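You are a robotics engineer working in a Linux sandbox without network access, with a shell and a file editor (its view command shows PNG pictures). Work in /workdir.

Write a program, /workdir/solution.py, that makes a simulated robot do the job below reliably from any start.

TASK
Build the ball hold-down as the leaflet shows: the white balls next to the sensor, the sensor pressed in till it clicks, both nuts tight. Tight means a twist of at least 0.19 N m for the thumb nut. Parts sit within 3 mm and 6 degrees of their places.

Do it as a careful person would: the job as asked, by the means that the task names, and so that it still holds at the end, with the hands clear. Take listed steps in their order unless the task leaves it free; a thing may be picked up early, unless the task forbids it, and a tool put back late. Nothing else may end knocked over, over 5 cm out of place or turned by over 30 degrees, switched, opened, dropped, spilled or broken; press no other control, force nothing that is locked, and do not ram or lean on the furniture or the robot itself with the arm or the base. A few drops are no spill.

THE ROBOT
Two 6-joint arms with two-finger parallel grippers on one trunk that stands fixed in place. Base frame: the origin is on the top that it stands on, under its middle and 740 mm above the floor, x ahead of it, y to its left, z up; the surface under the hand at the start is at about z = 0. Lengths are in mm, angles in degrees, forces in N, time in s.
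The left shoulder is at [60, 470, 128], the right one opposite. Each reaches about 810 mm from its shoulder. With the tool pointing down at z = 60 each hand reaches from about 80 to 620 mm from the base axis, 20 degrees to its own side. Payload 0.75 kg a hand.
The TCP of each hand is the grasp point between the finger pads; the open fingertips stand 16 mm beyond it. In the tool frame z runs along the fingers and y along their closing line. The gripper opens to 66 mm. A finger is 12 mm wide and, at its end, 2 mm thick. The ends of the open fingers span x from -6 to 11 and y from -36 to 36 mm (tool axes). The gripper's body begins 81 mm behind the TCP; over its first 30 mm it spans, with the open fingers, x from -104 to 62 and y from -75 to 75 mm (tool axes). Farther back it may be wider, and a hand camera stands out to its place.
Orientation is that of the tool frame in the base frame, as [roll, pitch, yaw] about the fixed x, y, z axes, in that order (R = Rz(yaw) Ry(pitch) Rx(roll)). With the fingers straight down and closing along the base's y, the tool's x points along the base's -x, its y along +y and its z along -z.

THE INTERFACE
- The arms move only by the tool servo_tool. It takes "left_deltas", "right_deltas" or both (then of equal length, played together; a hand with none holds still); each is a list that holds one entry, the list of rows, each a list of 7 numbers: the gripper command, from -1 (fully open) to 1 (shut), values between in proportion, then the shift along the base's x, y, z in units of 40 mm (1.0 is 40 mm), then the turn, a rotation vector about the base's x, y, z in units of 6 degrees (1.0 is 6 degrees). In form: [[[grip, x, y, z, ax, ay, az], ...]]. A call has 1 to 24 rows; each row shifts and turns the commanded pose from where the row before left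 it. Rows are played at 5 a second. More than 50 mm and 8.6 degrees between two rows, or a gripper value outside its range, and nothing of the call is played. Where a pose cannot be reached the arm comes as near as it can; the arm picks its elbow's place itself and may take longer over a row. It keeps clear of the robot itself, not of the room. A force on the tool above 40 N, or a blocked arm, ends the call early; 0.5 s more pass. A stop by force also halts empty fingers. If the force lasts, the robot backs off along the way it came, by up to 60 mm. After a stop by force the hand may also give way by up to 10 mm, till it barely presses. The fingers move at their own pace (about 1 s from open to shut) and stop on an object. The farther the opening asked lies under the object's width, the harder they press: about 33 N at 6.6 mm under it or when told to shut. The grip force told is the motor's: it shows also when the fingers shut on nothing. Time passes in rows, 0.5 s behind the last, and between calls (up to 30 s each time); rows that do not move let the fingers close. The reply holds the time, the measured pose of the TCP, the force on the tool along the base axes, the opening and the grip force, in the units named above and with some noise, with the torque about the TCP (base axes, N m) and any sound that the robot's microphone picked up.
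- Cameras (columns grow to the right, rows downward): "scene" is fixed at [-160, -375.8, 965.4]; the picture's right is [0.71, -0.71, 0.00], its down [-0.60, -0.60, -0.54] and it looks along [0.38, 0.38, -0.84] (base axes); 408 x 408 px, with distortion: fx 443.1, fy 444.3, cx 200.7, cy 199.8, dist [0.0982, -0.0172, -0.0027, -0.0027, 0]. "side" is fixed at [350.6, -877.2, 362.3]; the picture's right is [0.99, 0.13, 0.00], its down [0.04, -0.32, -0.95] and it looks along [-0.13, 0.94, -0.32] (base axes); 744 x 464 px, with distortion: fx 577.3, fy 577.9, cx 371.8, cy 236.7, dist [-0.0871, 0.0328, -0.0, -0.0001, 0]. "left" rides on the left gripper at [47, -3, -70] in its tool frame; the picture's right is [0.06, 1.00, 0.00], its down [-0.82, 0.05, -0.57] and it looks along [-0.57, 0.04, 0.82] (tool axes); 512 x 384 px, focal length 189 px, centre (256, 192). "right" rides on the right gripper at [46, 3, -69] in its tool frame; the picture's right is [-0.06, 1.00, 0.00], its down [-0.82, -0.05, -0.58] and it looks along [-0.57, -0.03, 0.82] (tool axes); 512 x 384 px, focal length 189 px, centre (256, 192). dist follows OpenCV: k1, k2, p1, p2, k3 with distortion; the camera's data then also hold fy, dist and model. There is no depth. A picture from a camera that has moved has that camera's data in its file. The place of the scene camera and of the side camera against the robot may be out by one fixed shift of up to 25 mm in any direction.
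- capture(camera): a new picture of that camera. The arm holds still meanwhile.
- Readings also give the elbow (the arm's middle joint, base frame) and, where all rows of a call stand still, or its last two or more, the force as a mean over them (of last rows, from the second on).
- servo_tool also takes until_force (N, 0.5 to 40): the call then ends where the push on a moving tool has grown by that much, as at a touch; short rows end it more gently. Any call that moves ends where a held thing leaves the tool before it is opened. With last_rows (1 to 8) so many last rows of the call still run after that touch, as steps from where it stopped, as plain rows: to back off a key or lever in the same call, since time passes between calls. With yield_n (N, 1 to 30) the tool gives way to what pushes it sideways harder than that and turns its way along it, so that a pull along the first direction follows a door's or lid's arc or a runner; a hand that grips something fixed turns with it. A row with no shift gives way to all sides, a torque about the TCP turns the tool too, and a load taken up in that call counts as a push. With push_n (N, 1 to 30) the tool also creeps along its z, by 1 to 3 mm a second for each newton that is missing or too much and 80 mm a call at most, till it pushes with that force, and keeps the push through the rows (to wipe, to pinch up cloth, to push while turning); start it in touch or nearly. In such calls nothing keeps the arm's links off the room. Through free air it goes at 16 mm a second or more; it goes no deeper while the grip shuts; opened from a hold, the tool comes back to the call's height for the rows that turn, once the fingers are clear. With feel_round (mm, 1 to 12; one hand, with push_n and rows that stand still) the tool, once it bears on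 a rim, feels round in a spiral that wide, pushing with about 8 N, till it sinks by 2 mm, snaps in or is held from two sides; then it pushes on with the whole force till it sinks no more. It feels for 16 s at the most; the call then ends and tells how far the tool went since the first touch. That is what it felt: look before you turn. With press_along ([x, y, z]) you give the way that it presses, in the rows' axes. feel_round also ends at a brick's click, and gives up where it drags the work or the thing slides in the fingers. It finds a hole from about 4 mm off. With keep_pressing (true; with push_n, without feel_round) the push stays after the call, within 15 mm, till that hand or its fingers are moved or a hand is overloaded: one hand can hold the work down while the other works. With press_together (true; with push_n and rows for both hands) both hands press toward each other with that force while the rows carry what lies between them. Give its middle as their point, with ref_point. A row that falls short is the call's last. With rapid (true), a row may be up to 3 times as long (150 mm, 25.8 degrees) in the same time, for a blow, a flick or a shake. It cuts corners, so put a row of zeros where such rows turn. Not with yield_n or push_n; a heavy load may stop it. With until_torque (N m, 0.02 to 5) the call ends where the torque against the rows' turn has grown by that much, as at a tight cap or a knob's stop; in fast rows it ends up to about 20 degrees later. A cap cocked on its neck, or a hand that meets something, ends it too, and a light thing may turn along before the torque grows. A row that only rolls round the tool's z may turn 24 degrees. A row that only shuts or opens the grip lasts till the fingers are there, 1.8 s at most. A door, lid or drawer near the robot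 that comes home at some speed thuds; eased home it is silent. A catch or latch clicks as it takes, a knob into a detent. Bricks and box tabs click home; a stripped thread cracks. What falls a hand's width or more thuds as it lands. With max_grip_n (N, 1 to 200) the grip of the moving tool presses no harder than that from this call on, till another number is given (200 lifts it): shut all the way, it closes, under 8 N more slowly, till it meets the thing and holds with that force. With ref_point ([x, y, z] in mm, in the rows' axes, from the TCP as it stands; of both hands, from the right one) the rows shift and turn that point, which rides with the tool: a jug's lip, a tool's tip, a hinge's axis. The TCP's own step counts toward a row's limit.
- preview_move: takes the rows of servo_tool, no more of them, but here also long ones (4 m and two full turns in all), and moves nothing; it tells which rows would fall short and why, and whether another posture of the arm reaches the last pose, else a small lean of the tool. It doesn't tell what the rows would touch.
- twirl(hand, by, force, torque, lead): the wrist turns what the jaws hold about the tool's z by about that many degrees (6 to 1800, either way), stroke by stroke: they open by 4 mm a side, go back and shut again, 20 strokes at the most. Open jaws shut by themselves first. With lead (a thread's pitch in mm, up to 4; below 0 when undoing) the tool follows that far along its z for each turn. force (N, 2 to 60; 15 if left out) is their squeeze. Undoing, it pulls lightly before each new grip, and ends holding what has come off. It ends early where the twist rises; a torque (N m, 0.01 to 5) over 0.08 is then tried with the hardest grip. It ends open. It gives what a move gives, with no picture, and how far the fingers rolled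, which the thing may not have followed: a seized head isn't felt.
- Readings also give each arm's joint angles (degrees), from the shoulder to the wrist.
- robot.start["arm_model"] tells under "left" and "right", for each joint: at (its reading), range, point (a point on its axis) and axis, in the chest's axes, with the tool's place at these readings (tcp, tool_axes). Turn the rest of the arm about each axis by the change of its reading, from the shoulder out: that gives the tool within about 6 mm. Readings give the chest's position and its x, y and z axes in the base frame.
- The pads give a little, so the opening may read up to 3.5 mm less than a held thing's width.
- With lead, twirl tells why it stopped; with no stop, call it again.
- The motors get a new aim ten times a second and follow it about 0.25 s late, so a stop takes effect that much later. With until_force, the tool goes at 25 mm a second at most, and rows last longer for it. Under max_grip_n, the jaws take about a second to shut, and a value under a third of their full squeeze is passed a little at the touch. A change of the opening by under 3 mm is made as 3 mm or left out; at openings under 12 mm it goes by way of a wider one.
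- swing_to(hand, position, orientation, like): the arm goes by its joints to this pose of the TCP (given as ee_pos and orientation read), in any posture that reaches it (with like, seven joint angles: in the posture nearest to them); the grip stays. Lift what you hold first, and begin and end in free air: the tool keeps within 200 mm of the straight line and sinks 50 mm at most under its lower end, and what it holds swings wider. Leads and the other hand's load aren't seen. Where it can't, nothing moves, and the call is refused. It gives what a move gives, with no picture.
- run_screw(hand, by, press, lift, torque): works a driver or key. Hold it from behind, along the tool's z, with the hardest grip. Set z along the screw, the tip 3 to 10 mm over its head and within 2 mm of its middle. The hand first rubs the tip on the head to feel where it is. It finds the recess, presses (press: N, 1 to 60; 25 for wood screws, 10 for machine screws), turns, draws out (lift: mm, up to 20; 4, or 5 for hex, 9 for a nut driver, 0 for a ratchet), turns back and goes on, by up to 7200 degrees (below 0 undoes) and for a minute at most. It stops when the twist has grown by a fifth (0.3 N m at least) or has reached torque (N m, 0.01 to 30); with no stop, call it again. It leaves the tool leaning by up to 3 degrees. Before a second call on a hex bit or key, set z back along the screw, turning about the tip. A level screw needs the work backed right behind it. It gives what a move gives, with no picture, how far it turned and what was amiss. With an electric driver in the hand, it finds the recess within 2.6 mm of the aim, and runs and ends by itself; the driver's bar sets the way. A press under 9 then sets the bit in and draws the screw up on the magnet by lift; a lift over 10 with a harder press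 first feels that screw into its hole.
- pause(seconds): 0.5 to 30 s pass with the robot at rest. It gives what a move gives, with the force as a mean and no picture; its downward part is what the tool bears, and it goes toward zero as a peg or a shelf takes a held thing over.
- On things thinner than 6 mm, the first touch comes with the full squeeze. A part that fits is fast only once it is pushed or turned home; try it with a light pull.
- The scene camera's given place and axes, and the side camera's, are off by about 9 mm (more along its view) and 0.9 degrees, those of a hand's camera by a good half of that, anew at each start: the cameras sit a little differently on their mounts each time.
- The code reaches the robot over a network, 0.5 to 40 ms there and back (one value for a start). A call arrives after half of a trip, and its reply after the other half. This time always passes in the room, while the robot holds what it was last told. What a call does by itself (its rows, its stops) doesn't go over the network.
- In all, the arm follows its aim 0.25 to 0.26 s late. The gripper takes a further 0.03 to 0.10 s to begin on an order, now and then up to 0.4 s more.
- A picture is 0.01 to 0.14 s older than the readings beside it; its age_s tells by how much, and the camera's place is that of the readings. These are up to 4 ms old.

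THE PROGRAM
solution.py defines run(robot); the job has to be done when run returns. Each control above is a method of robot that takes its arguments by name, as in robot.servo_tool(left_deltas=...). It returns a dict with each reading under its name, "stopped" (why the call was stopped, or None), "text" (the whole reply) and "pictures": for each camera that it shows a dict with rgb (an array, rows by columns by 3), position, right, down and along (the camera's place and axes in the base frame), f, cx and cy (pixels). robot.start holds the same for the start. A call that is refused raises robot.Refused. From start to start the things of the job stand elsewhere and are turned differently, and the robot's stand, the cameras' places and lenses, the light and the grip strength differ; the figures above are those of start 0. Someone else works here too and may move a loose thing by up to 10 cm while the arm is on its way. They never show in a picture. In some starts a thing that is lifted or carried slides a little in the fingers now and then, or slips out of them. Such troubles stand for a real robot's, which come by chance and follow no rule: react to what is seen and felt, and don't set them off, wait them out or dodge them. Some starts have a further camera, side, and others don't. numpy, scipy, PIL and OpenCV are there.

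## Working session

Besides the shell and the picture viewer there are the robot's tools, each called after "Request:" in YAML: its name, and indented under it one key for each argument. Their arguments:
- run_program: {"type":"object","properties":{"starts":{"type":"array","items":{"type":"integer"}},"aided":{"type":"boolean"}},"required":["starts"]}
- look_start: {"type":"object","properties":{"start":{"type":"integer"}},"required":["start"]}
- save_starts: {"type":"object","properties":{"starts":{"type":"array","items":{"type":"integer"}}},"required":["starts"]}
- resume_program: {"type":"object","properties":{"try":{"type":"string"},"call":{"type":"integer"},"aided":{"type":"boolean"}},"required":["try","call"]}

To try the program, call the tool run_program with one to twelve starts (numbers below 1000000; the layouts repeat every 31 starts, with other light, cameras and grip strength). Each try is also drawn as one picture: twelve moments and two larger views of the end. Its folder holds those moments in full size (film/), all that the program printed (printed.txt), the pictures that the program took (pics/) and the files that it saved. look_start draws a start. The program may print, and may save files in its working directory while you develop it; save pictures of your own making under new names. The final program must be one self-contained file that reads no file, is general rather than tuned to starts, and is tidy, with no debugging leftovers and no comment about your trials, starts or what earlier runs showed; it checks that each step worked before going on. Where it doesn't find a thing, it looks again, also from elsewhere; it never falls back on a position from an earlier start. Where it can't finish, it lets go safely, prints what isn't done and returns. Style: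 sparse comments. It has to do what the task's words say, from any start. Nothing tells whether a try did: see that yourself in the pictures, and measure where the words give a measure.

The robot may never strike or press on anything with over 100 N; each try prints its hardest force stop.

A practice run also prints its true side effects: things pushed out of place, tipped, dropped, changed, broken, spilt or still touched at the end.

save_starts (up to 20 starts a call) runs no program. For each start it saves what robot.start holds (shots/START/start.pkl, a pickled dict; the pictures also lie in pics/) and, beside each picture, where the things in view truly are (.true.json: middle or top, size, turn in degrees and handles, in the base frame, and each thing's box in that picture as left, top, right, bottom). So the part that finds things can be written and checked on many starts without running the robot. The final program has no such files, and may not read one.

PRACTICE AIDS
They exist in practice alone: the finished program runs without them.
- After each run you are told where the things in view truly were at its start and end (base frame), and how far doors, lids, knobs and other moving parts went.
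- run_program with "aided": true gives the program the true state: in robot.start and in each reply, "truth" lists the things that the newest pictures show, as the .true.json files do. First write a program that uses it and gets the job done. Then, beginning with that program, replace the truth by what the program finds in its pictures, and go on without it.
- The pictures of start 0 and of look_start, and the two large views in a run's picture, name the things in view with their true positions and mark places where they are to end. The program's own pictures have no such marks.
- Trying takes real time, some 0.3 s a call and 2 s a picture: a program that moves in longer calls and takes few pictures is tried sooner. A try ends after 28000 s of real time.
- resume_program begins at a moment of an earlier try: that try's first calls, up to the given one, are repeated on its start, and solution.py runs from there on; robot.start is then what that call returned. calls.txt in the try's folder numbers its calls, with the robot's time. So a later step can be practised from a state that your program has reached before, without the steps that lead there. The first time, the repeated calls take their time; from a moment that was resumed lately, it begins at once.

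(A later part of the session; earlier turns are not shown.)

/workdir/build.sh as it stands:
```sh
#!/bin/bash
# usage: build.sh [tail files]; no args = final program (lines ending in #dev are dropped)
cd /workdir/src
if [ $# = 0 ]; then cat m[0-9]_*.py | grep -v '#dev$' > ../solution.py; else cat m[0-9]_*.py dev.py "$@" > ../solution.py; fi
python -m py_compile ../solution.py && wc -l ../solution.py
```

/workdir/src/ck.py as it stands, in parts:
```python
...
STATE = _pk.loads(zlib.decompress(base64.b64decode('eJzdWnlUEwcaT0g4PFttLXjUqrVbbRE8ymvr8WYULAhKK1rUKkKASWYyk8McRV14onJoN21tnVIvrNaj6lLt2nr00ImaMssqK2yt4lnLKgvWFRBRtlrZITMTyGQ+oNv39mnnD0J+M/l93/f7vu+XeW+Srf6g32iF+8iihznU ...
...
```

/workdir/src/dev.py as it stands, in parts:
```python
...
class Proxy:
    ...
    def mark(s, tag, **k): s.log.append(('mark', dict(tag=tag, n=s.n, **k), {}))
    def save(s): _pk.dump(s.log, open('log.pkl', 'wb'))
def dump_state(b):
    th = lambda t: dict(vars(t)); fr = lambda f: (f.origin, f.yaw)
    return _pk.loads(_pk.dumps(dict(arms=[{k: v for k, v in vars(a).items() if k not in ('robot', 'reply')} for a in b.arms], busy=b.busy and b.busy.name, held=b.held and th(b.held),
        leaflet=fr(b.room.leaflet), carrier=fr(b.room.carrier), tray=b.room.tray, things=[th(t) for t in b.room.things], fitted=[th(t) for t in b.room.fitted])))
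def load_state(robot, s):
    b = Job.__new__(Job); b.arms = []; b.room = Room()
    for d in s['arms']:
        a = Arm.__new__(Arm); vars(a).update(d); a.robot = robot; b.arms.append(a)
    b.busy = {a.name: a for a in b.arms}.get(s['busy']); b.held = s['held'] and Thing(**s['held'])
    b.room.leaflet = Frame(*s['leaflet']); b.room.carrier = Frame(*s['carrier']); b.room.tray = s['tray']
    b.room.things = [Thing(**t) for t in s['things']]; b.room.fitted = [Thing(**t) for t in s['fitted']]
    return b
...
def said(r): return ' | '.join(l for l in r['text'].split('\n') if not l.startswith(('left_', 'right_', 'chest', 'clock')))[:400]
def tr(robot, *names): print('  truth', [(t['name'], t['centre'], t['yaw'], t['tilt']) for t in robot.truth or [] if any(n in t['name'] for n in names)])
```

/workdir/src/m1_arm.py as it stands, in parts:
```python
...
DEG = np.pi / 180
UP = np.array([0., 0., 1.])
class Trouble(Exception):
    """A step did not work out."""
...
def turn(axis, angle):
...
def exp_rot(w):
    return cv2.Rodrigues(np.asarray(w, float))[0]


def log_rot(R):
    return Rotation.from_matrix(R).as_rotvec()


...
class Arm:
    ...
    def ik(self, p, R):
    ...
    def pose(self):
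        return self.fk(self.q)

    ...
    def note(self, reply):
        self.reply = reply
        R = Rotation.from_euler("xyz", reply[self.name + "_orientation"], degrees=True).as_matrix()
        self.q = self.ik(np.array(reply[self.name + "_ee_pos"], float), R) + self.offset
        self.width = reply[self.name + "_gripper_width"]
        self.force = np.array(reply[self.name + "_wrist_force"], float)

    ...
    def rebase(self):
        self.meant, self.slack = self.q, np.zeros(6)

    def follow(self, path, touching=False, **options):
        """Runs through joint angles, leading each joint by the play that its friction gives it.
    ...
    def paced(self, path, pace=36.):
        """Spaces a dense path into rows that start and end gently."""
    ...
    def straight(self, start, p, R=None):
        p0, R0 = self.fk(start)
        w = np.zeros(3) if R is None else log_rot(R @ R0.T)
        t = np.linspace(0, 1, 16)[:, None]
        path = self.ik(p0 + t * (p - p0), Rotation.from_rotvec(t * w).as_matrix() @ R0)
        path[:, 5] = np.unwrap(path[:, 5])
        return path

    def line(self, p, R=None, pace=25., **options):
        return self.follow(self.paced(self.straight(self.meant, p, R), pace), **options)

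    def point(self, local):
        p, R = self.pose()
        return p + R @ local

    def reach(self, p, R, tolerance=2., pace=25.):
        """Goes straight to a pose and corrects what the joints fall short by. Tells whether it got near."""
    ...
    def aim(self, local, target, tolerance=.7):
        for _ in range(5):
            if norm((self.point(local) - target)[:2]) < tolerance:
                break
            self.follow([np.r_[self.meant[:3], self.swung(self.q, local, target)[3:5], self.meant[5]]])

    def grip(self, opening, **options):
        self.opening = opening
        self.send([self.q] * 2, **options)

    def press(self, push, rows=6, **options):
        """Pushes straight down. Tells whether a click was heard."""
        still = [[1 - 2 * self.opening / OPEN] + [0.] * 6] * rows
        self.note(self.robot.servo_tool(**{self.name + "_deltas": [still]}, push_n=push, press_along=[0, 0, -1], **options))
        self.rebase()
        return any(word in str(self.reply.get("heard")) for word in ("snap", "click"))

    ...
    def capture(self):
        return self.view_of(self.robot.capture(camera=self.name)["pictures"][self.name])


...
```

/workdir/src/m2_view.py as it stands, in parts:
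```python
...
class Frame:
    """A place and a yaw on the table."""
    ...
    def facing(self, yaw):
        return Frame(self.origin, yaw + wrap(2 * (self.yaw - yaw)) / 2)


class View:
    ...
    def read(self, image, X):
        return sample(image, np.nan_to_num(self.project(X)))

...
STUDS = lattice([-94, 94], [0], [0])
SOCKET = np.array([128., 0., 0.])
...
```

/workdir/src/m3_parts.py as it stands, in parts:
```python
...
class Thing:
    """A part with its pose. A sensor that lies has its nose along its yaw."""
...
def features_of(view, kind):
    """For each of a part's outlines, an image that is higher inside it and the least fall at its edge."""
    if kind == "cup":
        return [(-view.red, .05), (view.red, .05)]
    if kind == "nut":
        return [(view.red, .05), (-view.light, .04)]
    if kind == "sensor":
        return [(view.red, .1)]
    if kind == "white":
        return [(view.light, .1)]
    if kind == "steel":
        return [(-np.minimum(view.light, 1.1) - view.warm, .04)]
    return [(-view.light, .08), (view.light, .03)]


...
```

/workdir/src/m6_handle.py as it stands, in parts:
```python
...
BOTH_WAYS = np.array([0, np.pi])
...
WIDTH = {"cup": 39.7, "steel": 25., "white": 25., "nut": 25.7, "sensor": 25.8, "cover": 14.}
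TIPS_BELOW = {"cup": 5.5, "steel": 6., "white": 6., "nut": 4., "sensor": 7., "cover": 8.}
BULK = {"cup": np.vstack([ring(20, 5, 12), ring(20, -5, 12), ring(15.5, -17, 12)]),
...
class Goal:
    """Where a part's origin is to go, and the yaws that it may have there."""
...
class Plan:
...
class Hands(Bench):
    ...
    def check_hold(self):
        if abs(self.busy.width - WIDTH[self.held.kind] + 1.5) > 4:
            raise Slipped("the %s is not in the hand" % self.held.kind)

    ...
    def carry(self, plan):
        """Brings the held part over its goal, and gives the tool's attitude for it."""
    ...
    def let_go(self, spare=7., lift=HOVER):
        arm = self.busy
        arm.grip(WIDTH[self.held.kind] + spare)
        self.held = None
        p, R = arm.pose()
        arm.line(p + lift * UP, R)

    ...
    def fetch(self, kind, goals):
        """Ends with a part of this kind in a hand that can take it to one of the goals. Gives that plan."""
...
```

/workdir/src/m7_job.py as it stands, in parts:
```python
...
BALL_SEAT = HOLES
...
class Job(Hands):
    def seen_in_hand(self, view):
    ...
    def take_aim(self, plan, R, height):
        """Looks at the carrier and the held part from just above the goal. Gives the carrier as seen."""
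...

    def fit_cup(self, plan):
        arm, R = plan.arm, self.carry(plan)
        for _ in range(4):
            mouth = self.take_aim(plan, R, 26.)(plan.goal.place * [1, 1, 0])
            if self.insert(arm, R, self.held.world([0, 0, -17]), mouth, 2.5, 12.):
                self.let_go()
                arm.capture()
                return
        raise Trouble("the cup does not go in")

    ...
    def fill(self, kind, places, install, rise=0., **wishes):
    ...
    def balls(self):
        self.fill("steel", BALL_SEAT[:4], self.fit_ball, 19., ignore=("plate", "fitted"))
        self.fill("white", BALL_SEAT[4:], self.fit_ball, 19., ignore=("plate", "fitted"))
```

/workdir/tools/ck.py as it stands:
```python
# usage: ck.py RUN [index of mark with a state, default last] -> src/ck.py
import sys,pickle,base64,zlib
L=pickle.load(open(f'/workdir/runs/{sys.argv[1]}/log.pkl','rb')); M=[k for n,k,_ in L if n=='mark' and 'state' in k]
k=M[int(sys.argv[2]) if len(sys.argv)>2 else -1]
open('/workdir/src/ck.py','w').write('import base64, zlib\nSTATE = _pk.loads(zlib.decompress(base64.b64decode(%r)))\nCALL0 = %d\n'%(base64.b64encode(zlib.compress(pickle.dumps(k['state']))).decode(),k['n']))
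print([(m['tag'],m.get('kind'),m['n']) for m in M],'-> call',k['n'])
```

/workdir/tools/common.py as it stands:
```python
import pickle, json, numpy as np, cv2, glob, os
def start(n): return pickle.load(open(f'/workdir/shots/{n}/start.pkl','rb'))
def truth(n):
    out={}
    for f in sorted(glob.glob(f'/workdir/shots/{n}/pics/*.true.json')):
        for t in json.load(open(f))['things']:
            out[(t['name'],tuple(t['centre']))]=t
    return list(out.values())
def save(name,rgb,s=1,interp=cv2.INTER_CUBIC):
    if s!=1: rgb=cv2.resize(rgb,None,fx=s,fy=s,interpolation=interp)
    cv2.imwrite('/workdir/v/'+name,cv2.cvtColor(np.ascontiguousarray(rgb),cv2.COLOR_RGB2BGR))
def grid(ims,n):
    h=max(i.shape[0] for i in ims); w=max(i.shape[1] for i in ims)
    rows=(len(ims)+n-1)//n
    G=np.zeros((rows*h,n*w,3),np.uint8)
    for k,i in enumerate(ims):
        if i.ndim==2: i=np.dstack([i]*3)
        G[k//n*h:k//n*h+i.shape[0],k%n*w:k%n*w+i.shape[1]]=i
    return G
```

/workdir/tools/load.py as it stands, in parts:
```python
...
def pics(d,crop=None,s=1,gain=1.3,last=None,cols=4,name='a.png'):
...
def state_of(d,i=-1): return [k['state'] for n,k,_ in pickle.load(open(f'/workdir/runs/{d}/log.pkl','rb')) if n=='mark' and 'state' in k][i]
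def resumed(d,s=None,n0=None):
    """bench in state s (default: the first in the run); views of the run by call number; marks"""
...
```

View /workdir/v/a.png

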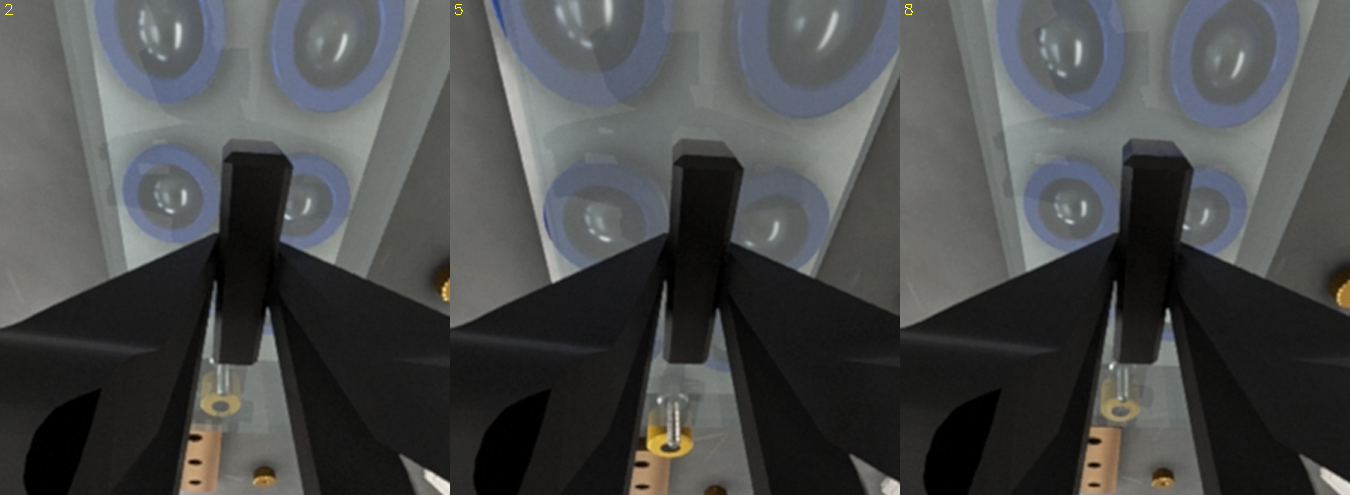

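```bash
cd /workdir/tools && cat > a.py <<'E'
from load import *
import load as M
b=resumed('017_start13',n0=265); b2=resumed('018_start13',state_of('017_start13'),277); h0=b.held
for v in (b.V[274],b.V[277],b2.V[279],b2.V[282],b2.V[285]): print(v.light[80:112:2,275].round(2))
for lo in (0,.4,.55,.7):
    M.features_of=lambda view,kind:[(-np.maximum(view.light,lo),.08),(view.light,.03)]
    out=[]
    for v in (b.V[274],b.V[277],b2.V[279],b2.V[282],b2.V[285]):
        b.held=h0; b.seen_in_hand(v); out.append(np.r_[b.held.p[[0,2]],log_rot(b.held.R@np.diag([1,-1,-1.]))[1:]/DEG])
    print(lo,*out)
E
python a.py
```

```text
[1.11 1.07 1.05 1.07 1.06 1.05 1.03 0.47 0.43 0.42 0.42 0.28 0.2  0.21 0.22 0.2 ]
[1.3  1.21 1.19 1.19 1.18 1.2  1.16 0.89 0.85 0.81 0.77 0.35 0.23 0.23 0.24 0.22]
[1.3  1.21 1.21 1.19 1.17 1.18 1.15 0.88 0.84 0.81 0.77 0.36 0.21 0.23 0.23 0.21]
[1.17 1.16 1.15 1.18 1.2  1.21 1.2  0.81 0.78 0.78 0.76 0.74 0.35 0.23 0.25 0.25]
[1.19 1.2  1.17 1.18 1.17 1.19 1.15 0.76 0.76 0.71 0.7  0.65 0.31 0.25 0.23 0.26]
0 [ 3.13  7.06 -0.61 -0.02] [ 3.18  7.05 -0.6   0.  ] [-0.    7.35 -0.1  -0.05] [ 3.34  5.1  -1.24  1.2 ] [ 3.08  6.95  0.99 -0.09]
0.4 [ 3.09  7.04 -0.62  0.01] [ 3.14  7.05 -0.6   0.  ] [ 3.15  7.04 -0.61 -0.  ] [ 3.35  5.07 -1.29  1.24] [ 3.03  6.94  0.98 -0.09]
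0.55 [ 3.08  7.03 -0.62  0.01] [ 3.09  7.03 -0.61  0.  ] [ 3.1   7.03 -0.62 -0.  ] [ 3.32  5.2  -1.12  1.1 ] [ 2.98  6.93  0.98 -0.08]
0.7 [ 3.12  7.01 -0.64 -0.  ] [ 3.05  7.02 -0.61 -0.  ] [ 3.05  7.02 -0.61 -0.01] [ 3.32  5.21 -1.1   1.09] [ 2.93  6.92  0.99 -0.09]
```

```bash
cd /workdir && python - <<'E'
p='src/m3_parts.py'; s=open(p).read()
s=s.replace("return [(-view.light, .08), (view.light, .03)]","return [(-np.maximum(view.light, .6), .06), (view.light, .03)]")
open(p,'w').write(s)
p='src/m7_job.py'; s=open(p).read()
s=s.replace('''    def fit_cup(self, plan):''','''    def work_down(self, arm, R, foot, mouth, depth, sway):
        """Lowers the held part by depth; where it stands on a stud, it circles there under a light push."""
        arm.reach(mouth + 4 * UP - R @ foot, R, 2.)
        arm.aim(foot, mouth, .8)
        log = [arm.point(foot) - mouth]  #dev
        sunk, radius, stuck = 0., 1.5, False
        while sunk < depth - 3.5 and radius < 7:
            level = mouth - min(sunk + 7, depth + 3) * UP
            path = list(arm.paced(arm.straight(arm.meant, level - R @ foot, R), 3.))
            if stuck:
                radius += 1.5
                for a in np.arange(1, 17) * np.pi / 8:
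                    turned = turn(2, sway * radius * np.sin(2 * a)) @ R
                    path.append(arm.ik(level + radius * min(1, a) * np.array([np.cos(a), np.sin(a), 0]) - turned @ foot, turned))
            arm.follow(path, touching=True)
            self.check_hold()
            before, sunk = sunk, (mouth - arm.point(foot))[2]
            stuck = sunk < before + 3
            log.append(arm.point(foot) - mouth)  #dev
        print("  down", *log)  #dev
        return sunk >= depth - 3.5

    def fit_cup(self, plan):''')
open(p,'w').write(s)
E
cat > src/x4.py <<'E'
def run(robot):
    robot = Proxy(robot)
    try:
        b = load_state(robot, STATE); arm = b.busy; c = b.room.carrier; place = 27.5 * UP; b.held.p[0] = 3.1
        plan = Plan(0, arm, None, Goal(c.world(place), (), place=place)); R = arm.pose()[1]
        for dx, dy, dyaw in ((0, 0, 0), (0, 0, 0), (2.5, 0, 0), (0, 2.5, 0), (0, 0, 1.5), (0, 1.5, 1), (2, 2, 0), (-3, 0, -1)):
            world = b.take_aim(plan, R, 33.)
            mouth = world([dx, dy, 35]); axes = turn(2, dyaw * DEG) @ (world(np.eye(3)) - world(np.zeros(3))).T
            if axes[:, 0] @ (R @ b.held.R)[:, 0] < 0: axes = axes @ turn(2, np.pi)
            R = axes @ b.held.R.T; foot = b.held.world([0, 0, -15]); t = arm.reply['clock']
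            print((dx, dy, dyaw), b.held.p, 'pitch %.1f' % (b.held.R[2, 0] / DEG))
            ok = b.work_down(arm, R, foot, mouth, 21., .4 * DEG)
            arm.capture(); print('   ', ok, '%.0fs' % (arm.reply['clock'] - t), [(t['centre'], t['yaw'], t['tilt']) for t in robot.truth if t['name'] in ('ball cover', 'ball carrier')])
            arm.line(mouth + 8 * UP - R @ foot, R, 8.)
    except Exception: _tb.print_exc()
    finally: robot.save()
E
./build.sh ck.py x4.py
```

```text
1421 ../solution.py
```

Request:
resume_program:
  try: "017_start13"
  call: 277
  aided: true

```text
start 13: the program ran to its end; ended at 547 s after 89 calls; force stops 0; side effects: hd cover is still touched; picture: runs/019_start13/film.png
truly, at the start (base frame, mm): ball carrier middle [260.0, 45.0, 31.0], turned -90.0 degrees; ball cup middle [124.0, 37.0, 11.0], turned -167.0 degrees; ball cup middle [261.0, 264.0, 11.0], turned -23.0 degrees; ball cup middle [369.0, 176.0, 11.0], turned 147.0 degrees; ball cup middle [69.0, 152.0, 11.0], turned -33.0 degrees; ball cup middle [145.0, 241.0, 11.0], turned 18.0 degrees; ball cup middle [258.0, 348.0, 11.0], turned -23.0 degrees; steel ball middle [209.0, -196.0, 25.0], turned -135.0 degrees; steel ball middle [99.0, -104.0, 13.0], turned -56.0 degrees; steel ball middle [205.0, -265.0, 25.0], turned 16.0 degrees; steel ball middle [50.0, -175.0, 13.0], turned -48.0 degrees; nylon ball middle [152.0, -65.0, 13.0], turned 74.0 degrees; nylon ball middle [117.0, -216.0, 13.0], turned -40.0 degrees; ball cover middle [392.0, 418.0, 14.0], turned -65.0 degrees; thumb nut middle [401.0, 17.0, 7.0], turned -162.0 degrees; thumb nut middle [320.0, -259.0, 7.0], turned 88.0 degrees
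truly, at the end (base frame, mm): ball carrier middle [261.0, 41.0, 31.0], turned -90.0 degrees; ball cup middle [234.0, 61.0, 25.0], turned -122.0 degrees; ball cup middle [288.0, 115.0, 25.0], turned -15.0 degrees; ball cup middle [234.0, 115.0, 25.0], turned 102.0 degrees; ball cup middle [288.0, 61.0, 25.0], turned -41.0 degrees; ball cup middle [234.0, 7.0, 25.0], turned 8.0 degrees; ball cup middle [288.0, 7.0, 25.0], turned 29.0 degrees; steel ball middle [234.0, 61.0, 23.0], turned -114.0 degrees; steel ball middle [288.0, 61.0, 23.0], turned -58.0 degrees; steel ball middle [234.0, 115.0, 23.0], turned 19.0 degrees; steel ball middle [288.0, 115.0, 23.0], turned -61.0 degrees; nylon ball middle [288.0, 7.0, 23.0], turned 74.0 degrees; nylon ball middle [234.0, 7.0, 23.0], turned -20.0 degrees; ball cover middle [261.0, 63.0, 80.0], turned -90.0 degrees; thumb nut middle [401.0, 17.0, 7.0], turned -162.0 degrees; thumb nut middle [320.0, -259.0, 7.0], turned 88.0 degrees
(0, 0, 0) [3.1 0.1 7. ] pitch 0.6
  down [-0.2  0.4  2.5] [ 1.2 -0.2 -5.7] [  1.3   0.  -10.2] [  0.9   0.1 -14.9] [  1.    0.2 -18.4]
    True 9s [([260.0, 45.0, 31.0], -90.0, 0), ([260.0, 65.0, 54.0], -90.0, 1)]
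(0, 0, 0) [3.1 0.1 7. ] pitch 0.6
  down [-0.2  0.6  2.5] [ 0.8 -0.3 -8.4] [  1.1   0.5 -16.2] [  1.1   0.2 -18.6]
    True 6s [([260.0, 45.0, 31.0], -90.0, 0), ([260.0, 65.0, 54.0], -90.0, 1)]
(2.5, 0, 0) [3.1 0.1 7. ] pitch 0.5
  down [-0.4 -0.6  2.2] [-0.3 -1.8  2.1] [ 2.  -4.2  2.3] [ 2.8 -5.   2.1] [ 5.6 -3.6  2.3] [ 2.9 -1.6 -4.7]
    False 23s [([261.0, 41.0, 31.0], -90.0, 0), ([262.0, 60.0, 68.0], -90.0, 1)]
(0, 2.5, 0) [3.5 0.1 6.9] pitch -0.0
  down [0.6 0.1 4.1] [ 1.6 -1.1  2.5] [-1.3 -0.9 -4. ] [-1.2 -0.7 -9.4] [ -1.4  -0.9 -14.4] [ -1.3  -0.7 -17.3] [ -1.1  -1.1 -18.8]
    True 17s [([261.0, 41.0, 31.0], -90.0, 0), ([262.0, 60.0, 54.0], -90.0, 0)]
(0, 0, 1.5) [4.  0.1 6.6] pitch -0.4
  down [-0.7 -0.3  4.2] [ 0.1 -0.3  2.3] [ 1.8  0.4 -4.9] [  0.8   1.  -12.4] [  0.5   1.1 -17.4] [  0.9   0.7 -18.5]
    True 13s [([261.0, 41.0, 31.0], -90.0, 0), ([261.0, 61.0, 54.0], -90.0, 2)]
(0, 1.5, 1) [4.1 0.1 6.5] pitch -0.5
  down [-0.2 -0.4  5.1] [ 0.2 -1.1  2.1] [ 2.5  0.3 -4.1] [ 2.4  0.7 -8.1] [ 2.4  0.7 -8.1] [ 2.5  0.3 -8.3] [ -0.1  -0.9 -19.2]
    True 20s [([261.0, 41.0, 31.0], -90.0, 0), ([262.0, 60.0, 54.0], -90.0, 0)]
(2, 2, 0) [4.9 0.2 5.8] pitch -0.3
  down [0.1 0.9 3.8] [-0.8 -0.7  2.3] [-0.9  1.9 -4.2] [ -1.3   1.7 -10.3] [ -1.5   1.7 -18.2]
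    True 15s [([261.0, 41.0, 31.0], -90.0, 0), ([261.0, 60.0, 54.0], -90.0, 1)]
(-3, 0, -1) [5.1 0.1 5.7] pitch -0.8
  down [0.2 0.3 5. ] [ 0.6 -2.  -6.3] [  0.7  -1.8 -12.9] [  0.5  -1.7 -18. ]
    True 6s [([261.0, 41.0, 31.0], -90.0, 0), ([261.0, 61.0, 54.0], -90.0, 1)]
```

```bash
cd /workdir
python - <<'E'
p='src/m7_job.py'; s=open(p).read()
a=s.index("    def work_down"); b=s.index("    def fit_cup")
s=s[:a]+'''    def work_down(self, arm, R, foot, mouth, depth, sway=0.):
        """Lowers the held part by depth; where it stands on a stud, it circles there under a light push."""
        arm.reach(mouth + 4 * UP - R @ foot, R, 2.)
        arm.aim(foot, mouth, .8)
        log = [arm.point(foot) - mouth]  #dev
        sunk, radius, stuck = -2., 1.5, False
        while sunk < depth - 2.5 and not (stuck and radius > 5):
            level = mouth - min(sunk + (5 if stuck else 8), depth + 3) * UP
            path = list(arm.paced(arm.straight(arm.meant, level - R @ foot, R), 3.))
            if stuck:
                radius += 1.3
                for a in np.arange(1, 17) * np.pi / 8:
                    turned = turn(2, sway * radius * np.sin(2 * a)) @ R
                    path.append(arm.ik(level + radius * min(1, a) * turn(2, a)[:, 0] - turned @ foot, turned))
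            arm.follow(path, touching=True)
            self.check_hold()
            before, sunk = max(sunk, 0), (mouth - arm.point(foot))[2]
            stuck = sunk < before + 2.5
            log.append(arm.point(foot) - mouth)  #dev
        print("  down", *log)  #dev
        return sunk >= depth - 4.5

    def fit_sensor(self, plan):
        arm, R = plan.arm, self.carry(plan)
        for _ in range(4):
            mouth = self.take_aim(plan, R, 28.)(SOCKET)
            R, foot = self.righted(R), self.held.world([0, 0, -28])
            arm.reach(mouth + 5 * UP - R @ foot, R, 2.)
            arm.aim(foot, mouth)
            clicked = arm.press(20, feel_round=4)
            print("  pressed", arm.point(foot) - mouth, clicked)  #dev
            if clicked:
                self.let_go(7., plan.goal.hover)
                return
        raise Trouble("the sensor does not click")

    def righted(self, R):
        """The attitude near R in which the held part stands straight."""
        return exp_rot(R[:, 1] * (np.cross((R @ self.held.R)[:, 2], UP) @ R[:, 1])) @ R

    def fit_cover(self, plan):
        arm, R = plan.arm, self.carry(plan)
        for _ in range(4):
            world = self.take_aim(plan, R, 32.)
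            along = np.diff(world(STUDS), axis=0)[0]
            R = turn(2, Frame(None, np.arctan2(along[1], along[0])).facing(Thing("cover", None, R @ self.held.R).yaw).yaw) @ self.held.R.T
            if self.work_down(arm, R, self.held.world([0, 0, -15]), world(37 * UP), 20.5, .4 * DEG):
                self.let_go(12., plan.goal.hover)
                return
        raise Trouble("the cover does not go onto the studs")

'''+s[b:]
s+='''

    def sensor(self):
        self.fill("sensor", [SOCKET + 10 * UP], self.fit_sensor, ignore=("plate",), hover=33., tilts=(0, 10, 20, -12))

    def cover(self):
        self.fill("cover", [29 * UP], self.fit_cover, ignore=("plate", "fitted"), hover=35., yaws=self.room.carrier.yaw + BOTH_WAYS)
'''
s=s.replace("        self.fill(\"white\", BALL_SEAT[4:], self.fit_ball, 19., ignore=(\"plate\", \"fitted\"))\n\n\n","        self.fill(\"white\", BALL_SEAT[4:], self.fit_ball, 19., ignore=(\"plate\", \"fitted\"))\n\n")
open(p,'w').write(s)
p='src/m6_handle.py'; s=open(p).read()
s=s.replace('"nut": 4., "sensor": 7.','"nut": 3., "sensor": 7.')
open(p,'w').write(s)
E
cd tools; python ck.py 015_start13; cd ..;  sed -i 's/^CALL0 = .*/CALL0 = 265/' src/ck.py
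cat > src/x4.py <<'E'
def run(robot):
    robot = Proxy(robot)
    try:
        b = load_state(robot, STATE); c = b.room.carrier
        b.room.fitted.append(Thing("sensor", SOCKET + 10 * UP, np.eye(3)))
        b.cover(); b.busy.capture(); robot.mark('state', state=dump_state(b))
        plan = b.fetch("nut", [Goal(c.world(s + 24 * UP), ("plate", "studs"), place=s + 24 * UP, hover=28., tilts=(0,)) for s in STUDS])
        arm, R = plan.arm, b.carry(plan); print(plan.goal.place, arm.name, arm.width)
        world = b.take_aim(plan, R, 26.); mouth = world(plan.goal.place * [1, 1, 0] + 37 * UP)
        print(b.held.p, b.held.R[:, 2] / DEG); foot = b.held.world([0, 0, -7])
        robot.mark('aimed', state=dump_state(b), mouth=mouth)
        print(b.work_down(arm, R, foot, mouth, 6.)); arm.capture(); tr(robot, 'nut', 'carrier')
        robot.mark('on', state=dump_state(b), mouth=mouth)
        for i in range(2):
            r = robot.twirl(hand=arm.name, by=720, force=15, torque=.25, lead=1.); arm.note(r); arm.rebase()
            print(r['clock'], arm.point(foot) - mouth, arm.force, arm.width, said(r)); arm.capture(); tr(robot, 'nut', 'carrier')
        robot.mark('state', state=dump_state(b), mouth=mouth)
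    except Exception: _tb.print_exc()
    finally: robot.save()
E
./build.sh ck.py x4.py
```

```text
[('fetched', None, 19), ('aimed', None, 22), ('state', None, 30)] -> call 30
1459 ../solution.py
```

Request:
resume_program:
  try: "015_start13"
  call: 265
  aided: true

```text
start 13: the program ran to its end; ended at 565 s after 41 calls; force stops 0; side effects: none; picture: runs/020_start13/film.png
truly, at the start (base frame, mm): ball carrier middle [260.0, 45.0, 31.0], turned -90.0 degrees; ball cup middle [124.0, 37.0, 11.0], turned -167.0 degrees; ball cup middle [261.0, 264.0, 11.0], turned -23.0 degrees; ball cup middle [369.0, 176.0, 11.0], turned 147.0 degrees; ball cup middle [69.0, 152.0, 11.0], turned -33.0 degrees; ball cup middle [145.0, 241.0, 11.0], turned 18.0 degrees; ball cup middle [258.0, 348.0, 11.0], turned -23.0 degrees; steel ball middle [209.0, -196.0, 25.0], turned -135.0 degrees; steel ball middle [99.0, -104.0, 13.0], turned -56.0 degrees; steel ball middle [205.0, -265.0, 25.0], turned 16.0 degrees; steel ball middle [50.0, -175.0, 13.0], turned -48.0 degrees; nylon ball middle [152.0, -65.0, 13.0], turned 74.0 degrees; nylon ball middle [117.0, -216.0, 13.0], turned -40.0 degrees; ball cover middle [392.0, 418.0, 14.0], turned -65.0 degrees; thumb nut middle [401.0, 17.0, 7.0], turned -162.0 degrees; thumb nut middle [320.0, -259.0, 7.0], turned 88.0 degrees
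truly, at the end (base frame, mm): ball carrier middle [259.0, 47.0, 31.0], turned -88.0 degrees; ball cup middle [231.0, 66.0, 25.0], turned -120.0 degrees; ball cup middle [284.0, 121.0, 25.0], turned -13.0 degrees; ball cup middle [229.0, 120.0, 25.0], turned 104.0 degrees; ball cup middle [285.0, 68.0, 25.0], turned -40.0 degrees; ball cup middle [233.0, 12.0, 25.0], turned 10.0 degrees; ball cup middle [287.0, 14.0, 25.0], turned 30.0 degrees; steel ball middle [231.0, 66.0, 23.0], turned -112.0 degrees; steel ball middle [285.0, 68.0, 23.0], turned -56.0 degrees; steel ball middle [229.0, 120.0, 23.0], turned 21.0 degrees; steel ball middle [284.0, 121.0, 23.0], turned -60.0 degrees; nylon ball middle [287.0, 14.0, 23.0], turned 76.0 degrees; nylon ball middle [233.0, 12.0, 23.0], turned -18.0 degrees; ball cover middle [258.0, 66.0, 54.0], turned -88.0 degrees; thumb nut middle [255.0, 161.0, 54.0], turned -106.0 degrees; thumb nut middle [320.0, -259.0, 7.0], turned 88.0 degrees
  down [-1.5 -0.3  1.4] [ 0.1 -1.7  0.5] [ 1.3 -0.4 -3.4] [ 1.  -0.2 -8. ] [  0.9  -0.3 -12.7] [  0.9  -0.  -17.7] [  1.   -0.2 -20.3]
[-94.   0.  24.] left 24.4
[-0.9  0.1 14.2] [ -1.4  -0.  -57.3]
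  down [ 0.  -0.4  4.1] [ 0.7 -0.7 -3.6]
True
  truth [('ball carrier', [260.0, 45.0, 31.0], -90.0, 0), ('thumb nut', [260.0, 158.0, 67.0], -172.0, 0), ('thumb nut', [320.0, -259.0, 7.0], 88.0, 0)]
500.8 [ -2.2  -0.3 -19.6] [ 0.2 -2.3 -0.2] 38.9 fingers rolled: 720.0 | strokes: 6
  truth [('ball carrier', [259.0, 48.0, 31.0], -89.0, 0), ('thumb nut', [258.0, 161.0, 56.0], -166.0, 0), ('thumb nut', [320.0, -259.0, 7.0], 88.0, 0)]
564.9 [-10.5   3.3 -18.4] [ 1.5 -1.4  0.3] 66.1 fingers rolled: 660.0 | strokes: 5
  truth [('ball carrier', [259.0, 47.0, 31.0], -88.0, 0), ('thumb nut', [255.0, 161.0, 54.0], -106.0, 0), ('thumb nut', [320.0, -259.0, 7.0], 88.0, 0)]
```

```bash
cd /workdir/tools && cat > a.py <<'E'
from load import *
b=resumed('020_start13',None,265); a=b.busy
for n,(nm,k,rep) in b.replies.items():
    if nm=='twirl': print(n,rep['text'],rep['stopped'])
print([(m['tag'],m['n'],m.get('support'),m.get('x')) for m in b.marks])
pics('020_start13',(106,0,406,280),1.5,cols=3,gain=1.1,last=6)
E
python a.py; tail -12 ../runs/020_start13/calls.txt | tr '\n' ';'
```

```text
303 clock: 500.8
left_ee_pos: [255.3, 156.7, 64.3]
left_orientation: [-179.6, 1.5, 91.0]
left_wrist_force: [0.2, -2.3, -0.2]
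left_mean force: [0.27, -1.1, 0.22]
left_ft_torque: [0.01, -0.02, 0.02]
left_gripper_width: 38.9
left_gripper_force: 0.0
left_joint angles: [57.5, 9.1, 0.0, 111.1, 1.3, 58.8, -32.3]
left_elbow: [117.0, 380.1, 415.0]
right_ee_pos: [267.3, -453.0, 258.1]
right_orientation: [-179.7, -0.6, -89.6]
right_wrist_force: [0.7, -0.4, 0.0]
right_mean force: [0.04, 0.23, -0.09]
right_ft_torque: [0.01, -0.01, 0.01]
right_gripper_width: 32.5
right_gripper_force: 0.0
right_joint angles: [5.3, -28.4, 0.0, 111.2, -0.7, 97.0, -85.2]
right_elbow: [-30.0, -478.2, 420.1]
chest position: [-0.1, -0.1, 128.1]
chest axes: [[1.0, 0.0, 0.0], [0.0, 1.0, 0.0], [0.0, 0.0, 1.0]]
fingers rolled: 720.0
strokes: 6 None
305 clock: 564.9
left_ee_pos: [247.7, 159.4, 65.5]
left_orientation: [178.4, -0.5, -28.3]
left_wrist_force: [1.5, -1.4, 0.3]
left_mean force: [1.23, -1.47, -0.12]
left_ft_torque: [0.02, 0.01, 0.03]
left_gripper_width: 66.1
left_gripper_force: 0.0
left_joint angles: [58.2, 7.9, 0.0, 112.5, 1.3, 58.3, -150.8]
left_elbow: [113.2, 385.0, 417.0]
right_ee_pos: [267.3, -453.1, 258.2]
right_orientation: [-179.7, -0.6, -89.6]
right_wrist_force: [0.3, 0.2, 0.1]
right_mean force: [-0.07, 0.06, 0.06]
right_ft_torque: [-0.01, -0.02, -0.02]
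right_gripper_width: 32.5
right_gripper_force: 0.1
right_joint angles: [5.3, -28.5, 0.0, 111.2, -0.7, 97.0, -85.3]
right_elbow: [-30.0, -478.2, 420.1]
chest position: [-0.1, -0.1, 128.1]
chest axes: [[1.0, 0.0, 0.0], [0.0, 1.0, 0.0], [0.0, 0.0, 1.0]]
fingers rolled: 660.0
strokes: 5 None
[('fetched', 272, None, None), ('plate', 275, np.float64(0.793010752688172), array([-0.31, -0.35, -1.27,  0.01, -0.  ,  0.  ])), ('hand', 275, np.float64(0.9437229437229437), array([-0.01,  0.1 , -0.5 ,  0.01, -0.  , -0.  ])), ('state', 290, None, None), ('plate', 299, np.float64(0.5921985815602837), array([-0.17,  0.19, -1.4 , -0.  ,  0.  ,  0.  ])), ('hand', 299, np.float64(0.9090909090909091), array([-0.17,  0.08,  0.41, -0.  ,  0.02, -0.  ])), ('aimed', 299, None, None), ('on', 302, None, None), ('state', 306, None, None)]
295 441.7 s servo_tool;296 443.1 s servo_tool;297 445.6 s servo_tool;298 446.6 s servo_tool;299 446.6 s capture;300 447.6 s servo_tool;301 449.3 s servo_tool;302 449.4 s capture;303 500.8 s twirl;304 500.9 s capture;305 564.9 s twirl;306 564.9 s capture;
```

View /workdir/v/a.png

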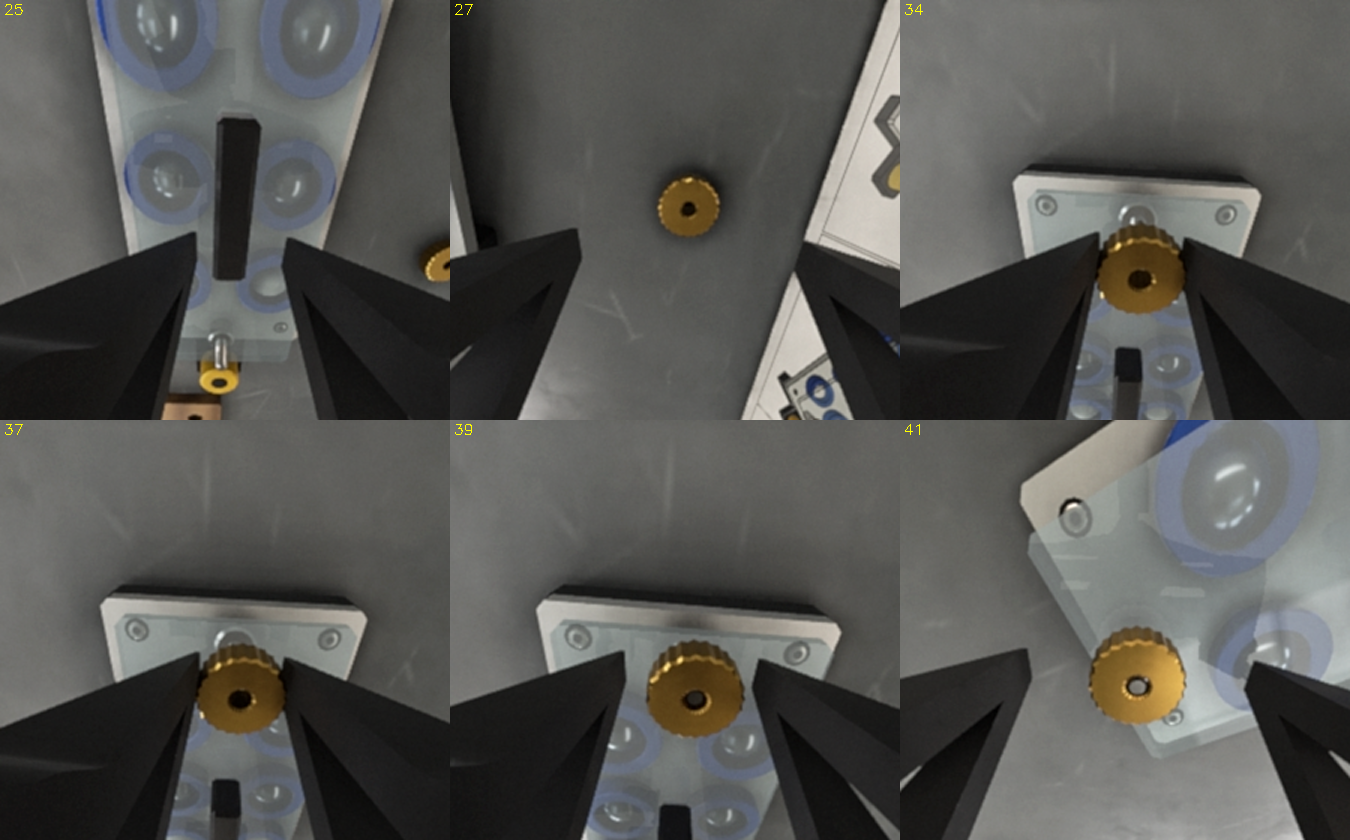

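```bash
cd /workdir/tools; python ck.py 020_start13 -2; cd ..; cat > src/x5.py <<'E'
def run(robot):
    robot = Proxy(robot)
    try:
        b = load_state(robot, STATE); arm = b.busy; foot = b.held.world([0, 0, -7]); p0 = arm.point(foot); R = arm.pose()[1]
        def show(tag):
            arm.capture(); T = [t for t in robot.truth if (t['name'] == 'thumb nut' and t['centre'][2] > 30) or t['name'] == 'ball carrier']
            print(tag, '%.0f' % arm.reply['clock'], arm.point(foot) - p0, 'lag %.2f' % ((arm.meant[5] - arm.q[5]) / DEG), 'T %.2f' % arm.reply[arm.name + '_ft_torque'][2], arm.force, arm.width, [(t['centre'], t['yaw'], t['tilt']) for t in T], arm.reply['stopped'] or '', arm.reply.get('heard', ''))
        def roll(to, **k):
            n = int(np.ceil(abs(to - arm.meant[5]) / (22 * DEG)))
            arm.follow([np.r_[arm.meant[:5], a] for a in np.linspace(arm.meant[5], to, n + 1)[1:]], touching=True, **k)
        for d in (6, 12):
            arm.line(p0 - d * UP - R @ foot, R, 3., touching=True); show('down')
        for s in range(7):
            if s: arm.grip(34.); roll(-150 * DEG); arm.grip(0., max_grip_n=20)
            for to in (0, 150):
                roll(to * DEG, until_torque=.15); show('%d/%d' % (s, to))
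                if arm.reply['stopped']: robot.mark('state', state=dump_state(b)); return
    except Exception: _tb.print_exc()
    finally: robot.save()
E
./build.sh ck.py x5.py
```

```text
[('fetched', 'cover', 272), ('state', None, 290), ('aimed', None, 299), ('on', None, 302), ('state', None, 306)] -> call 302
1459 ../solution.py
```

Request:
resume_program:
  try: "020_start13"
  call: 302
  aided: true

```text
start 13: the program ran to its end; ended at 528 s after 50 calls; force stops 0; side effects: hd carrier is still touched; picture: runs/021_start13/film.png
truly, at the start (base frame, mm): ball carrier middle [260.0, 45.0, 31.0], turned -90.0 degrees; ball cup middle [124.0, 37.0, 11.0], turned -167.0 degrees; ball cup middle [261.0, 264.0, 11.0], turned -23.0 degrees; ball cup middle [369.0, 176.0, 11.0], turned 147.0 degrees; ball cup middle [69.0, 152.0, 11.0], turned -33.0 degrees; ball cup middle [145.0, 241.0, 11.0], turned 18.0 degrees; ball cup middle [258.0, 348.0, 11.0], turned -23.0 degrees; steel ball middle [209.0, -196.0, 25.0], turned -135.0 degrees; steel ball middle [99.0, -104.0, 13.0], turned -56.0 degrees; steel ball middle [205.0, -265.0, 25.0], turned 16.0 degrees; steel ball middle [50.0, -175.0, 13.0], turned -48.0 degrees; nylon ball middle [152.0, -65.0, 13.0], turned 74.0 degrees; nylon ball middle [117.0, -216.0, 13.0], turned -40.0 degrees; ball cover middle [392.0, 418.0, 14.0], turned -65.0 degrees; thumb nut middle [401.0, 17.0, 7.0], turned -162.0 degrees; thumb nut middle [320.0, -259.0, 7.0], turned 88.0 degrees
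truly, at the end (base frame, mm): ball carrier middle [260.0, 45.0, 31.0], turned -88.0 degrees; ball cup middle [232.0, 64.0, 25.0], turned -119.0 degrees; ball cup middle [284.0, 119.0, 25.0], turned -14.0 degrees; ball cup middle [230.0, 118.0, 25.0], turned 104.0 degrees; ball cup middle [286.0, 65.0, 25.0], turned -40.0 degrees; ball cup middle [234.0, 10.0, 25.0], turned 12.0 degrees; ball cup middle [287.0, 12.0, 25.0], turned 31.0 degrees; steel ball middle [232.0, 64.0, 23.0], turned -110.0 degrees; steel ball middle [286.0, 65.0, 23.0], turned -56.0 degrees; steel ball middle [230.0, 118.0, 23.0], turned 22.0 degrees; steel ball middle [284.0, 119.0, 23.0], turned -75.0 degrees; nylon ball middle [287.0, 12.0, 23.0], turned 75.0 degrees; nylon ball middle [234.0, 10.0, 23.0], turned -15.0 degrees; ball cover middle [259.0, 65.0, 54.0], turned -88.0 degrees; thumb nut middle [383.0, 82.0, 7.0], turned -160.0 degrees; thumb nut middle [320.0, -259.0, 7.0], turned 88.0 degrees
down 452 [ 0.1  0.1 -2.3] lag 0.30 T 0.03 [-0.4  4.1 13.2] 0.0 [([260.0, 45.0, 31.0], -90.0, 0)]  
down 454 [ 0.1  0.  -2.4] lag 0.06 T 0.08 [-5.7  8.9 22.6] 0.0 [([260.0, 45.0, 31.0], -90.0, 0)]  
0/0 455 [ 3.1 -1.1 -2.5] lag 0.29 T -0.10 [-1.8  4.4 19.2] 0.0 [([260.0, 45.0, 31.0], -90.0, 0)]  
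0/150 458 [-3.6 -4.2 -9.1] lag -0.13 T 0.05 [-2.6 -1.4  7. ] 0.0 [([260.0, 45.0, 31.0], -90.0, 0)]  
1/0 467 [ -1.7  -1.1 -14.2] lag 0.54 T 0.04 [-0.5 -2.2  1.1] 0.0 [([259.0, 58.0, 31.0], -89.0, 0)]  
1/150 469 [ -3.3   1.  -15.4] lag -0.60 T 0.07 [0.  0.  0.7] 0.0 [([259.0, 58.0, 31.0], -89.0, 0)]  
2/0 478 [ -0.4   0.  -16.9] lag 0.52 T 0.03 [ 1.5 -1.4 -0.2] 0.0 [([254.0, 65.0, 31.0], -86.0, 0)]  
2/150 480 [ -3.8   1.5 -16.9] lag -0.03 T 0.04 [ 0.1 -0.7  0. ] 0.0 [([254.0, 65.0, 31.0], -86.0, 0)]  
3/0 491 [ -5.8  -4.4 -15. ] lag 0.59 T 0.07 [-0.1 -4.5  1.4] 5.3 [([258.0, 44.0, 31.0], -87.0, 0)]  
3/150 493 [ -8.    0.4 -16. ] lag 0.01 T 0.07 [-2.6 -0.6  0. ] 5.3 [([259.0, 44.0, 31.0], -87.0, 0)]  
4/0 503 [ -4.2  -3.3 -15.9] lag 0.18 T 0.08 [-1.1 -3.7  1.9] 5.3 [([259.0, 45.0, 31.0], -88.0, 0)]  
4/150 505 [ -5.5   0.4 -16.3] lag 0.39 T 0.06 [-1.7 -1.2  1. ] 5.3 [([259.0, 45.0, 31.0], -88.0, 0)]  
5/0 514 [ -4.   -1.1 -16.1] lag 0.31 T 0.09 [-0.4 -1.5  1. ] 5.3 [([259.0, 45.0, 31.0], -88.0, 0)]  
5/150 516 [ -5.2   0.9 -16.2] lag -0.06 T 0.09 [-1.6  0.8 -0.2] 5.3 [([260.0, 45.0, 31.0], -88.0, 0)]  
6/0 526 [ -3.2  -0.5 -15.9] lag 0.05 T 0.04 [-0.4 -2.   0.5] 5.3 [([260.0, 45.0, 31.0], -88.0, 0)]  
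6/150 528 [ -4.7   0.8 -15.9] lag -0.05 T 0.06 [-1.4 -0.3 -0.3] 5.3 [([260.0, 45.0, 31.0], -88.0, 0)]
```

```bash
cd /workdir/tools && cat > a.py <<'E'
from load import *
b=resumed('020_start13',None,265); a=b.arms[0]
print([(t.kind,t.p) for t in b.room.things if t.kind=='nut'])
for n,(nm,k,rep) in b.replies.items():
    if 290<=n<=302:
        if nm!='capture': a.note(rep); print(n,nm,rep['clock'],a.pose()[0],a.width)
        else: print(n,nm,[(t['centre'],t['yaw']) for t in rep.get('truth') or [] if t['name']=='thumb nut'])
E
python a.py; sed -n '288,304p' ../runs/021_start13/calls.txt | tr '\n' ';'; ls ../runs/021_start13/film
```

```text
[('nut', array([ 316.43, -256.74,    7.  ])), ('nut', array([396.87,  18.94,   7.  ]))]
290 capture [([401.0, 17.0, 7.0], -162.0), ([320.0, -259.0, 7.0], 88.0)]
291 servo_tool 438.2 [398.06  18.03  71.79] 66.1
292 capture [([401.0, 17.0, 7.0], -162.0), ([320.0, -259.0, 7.0], 88.0)]
293 servo_tool 439.7 [399.37  17.37  37.6 ] 38.9
294 servo_tool 440.8 [398.12  19.29  19.61] 38.9
295 servo_tool 441.7 [398.22  19.49  19.52] 24.4
296 servo_tool 443.1 [399.94  19.53  67.92] 24.4
297 servo_tool 445.6 [257.24 161.28  93.25] 24.4
298 servo_tool 446.6 [256.74 161.79  88.7 ] 24.4
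299 capture [([259.0, 159.0, 76.0], -171.0), ([320.0, -259.0, 7.0], 88.0)]
300 servo_tool 447.6 [257.42 160.88  87.09] 24.4
301 servo_tool 449.3 [257.97 160.67  79.38] 24.4
302 capture [([260.0, 158.0, 67.0], -172.0), ([320.0, -259.0, 7.0], 88.0)]
288 435.6 s servo_tool;289 436.9 s servo_tool;290 436.9 s capture;291 439.4 s servo_tool;292 439.4 s capture;293 440.9 s servo_tool;294 442.1 s servo_tool;295 443.2 s servo_tool;296 444.5 s servo_tool;297 447.1 s servo_tool;298 448.0 s servo_tool;299 448.1 s capture;300 449.1 s servo_tool;301 450.8 s servo_tool;302 450.8 s capture;303 452.2 s servo_tool;304 452.2 s capture;00_401s.png
01_422s.png
02_422s.png
03_447s.png
04_447s.png
05_474s.png
06_474s.png
07_500s.png
08_500s.png
09_528s.png
10_528s.png
11_528s.png
```

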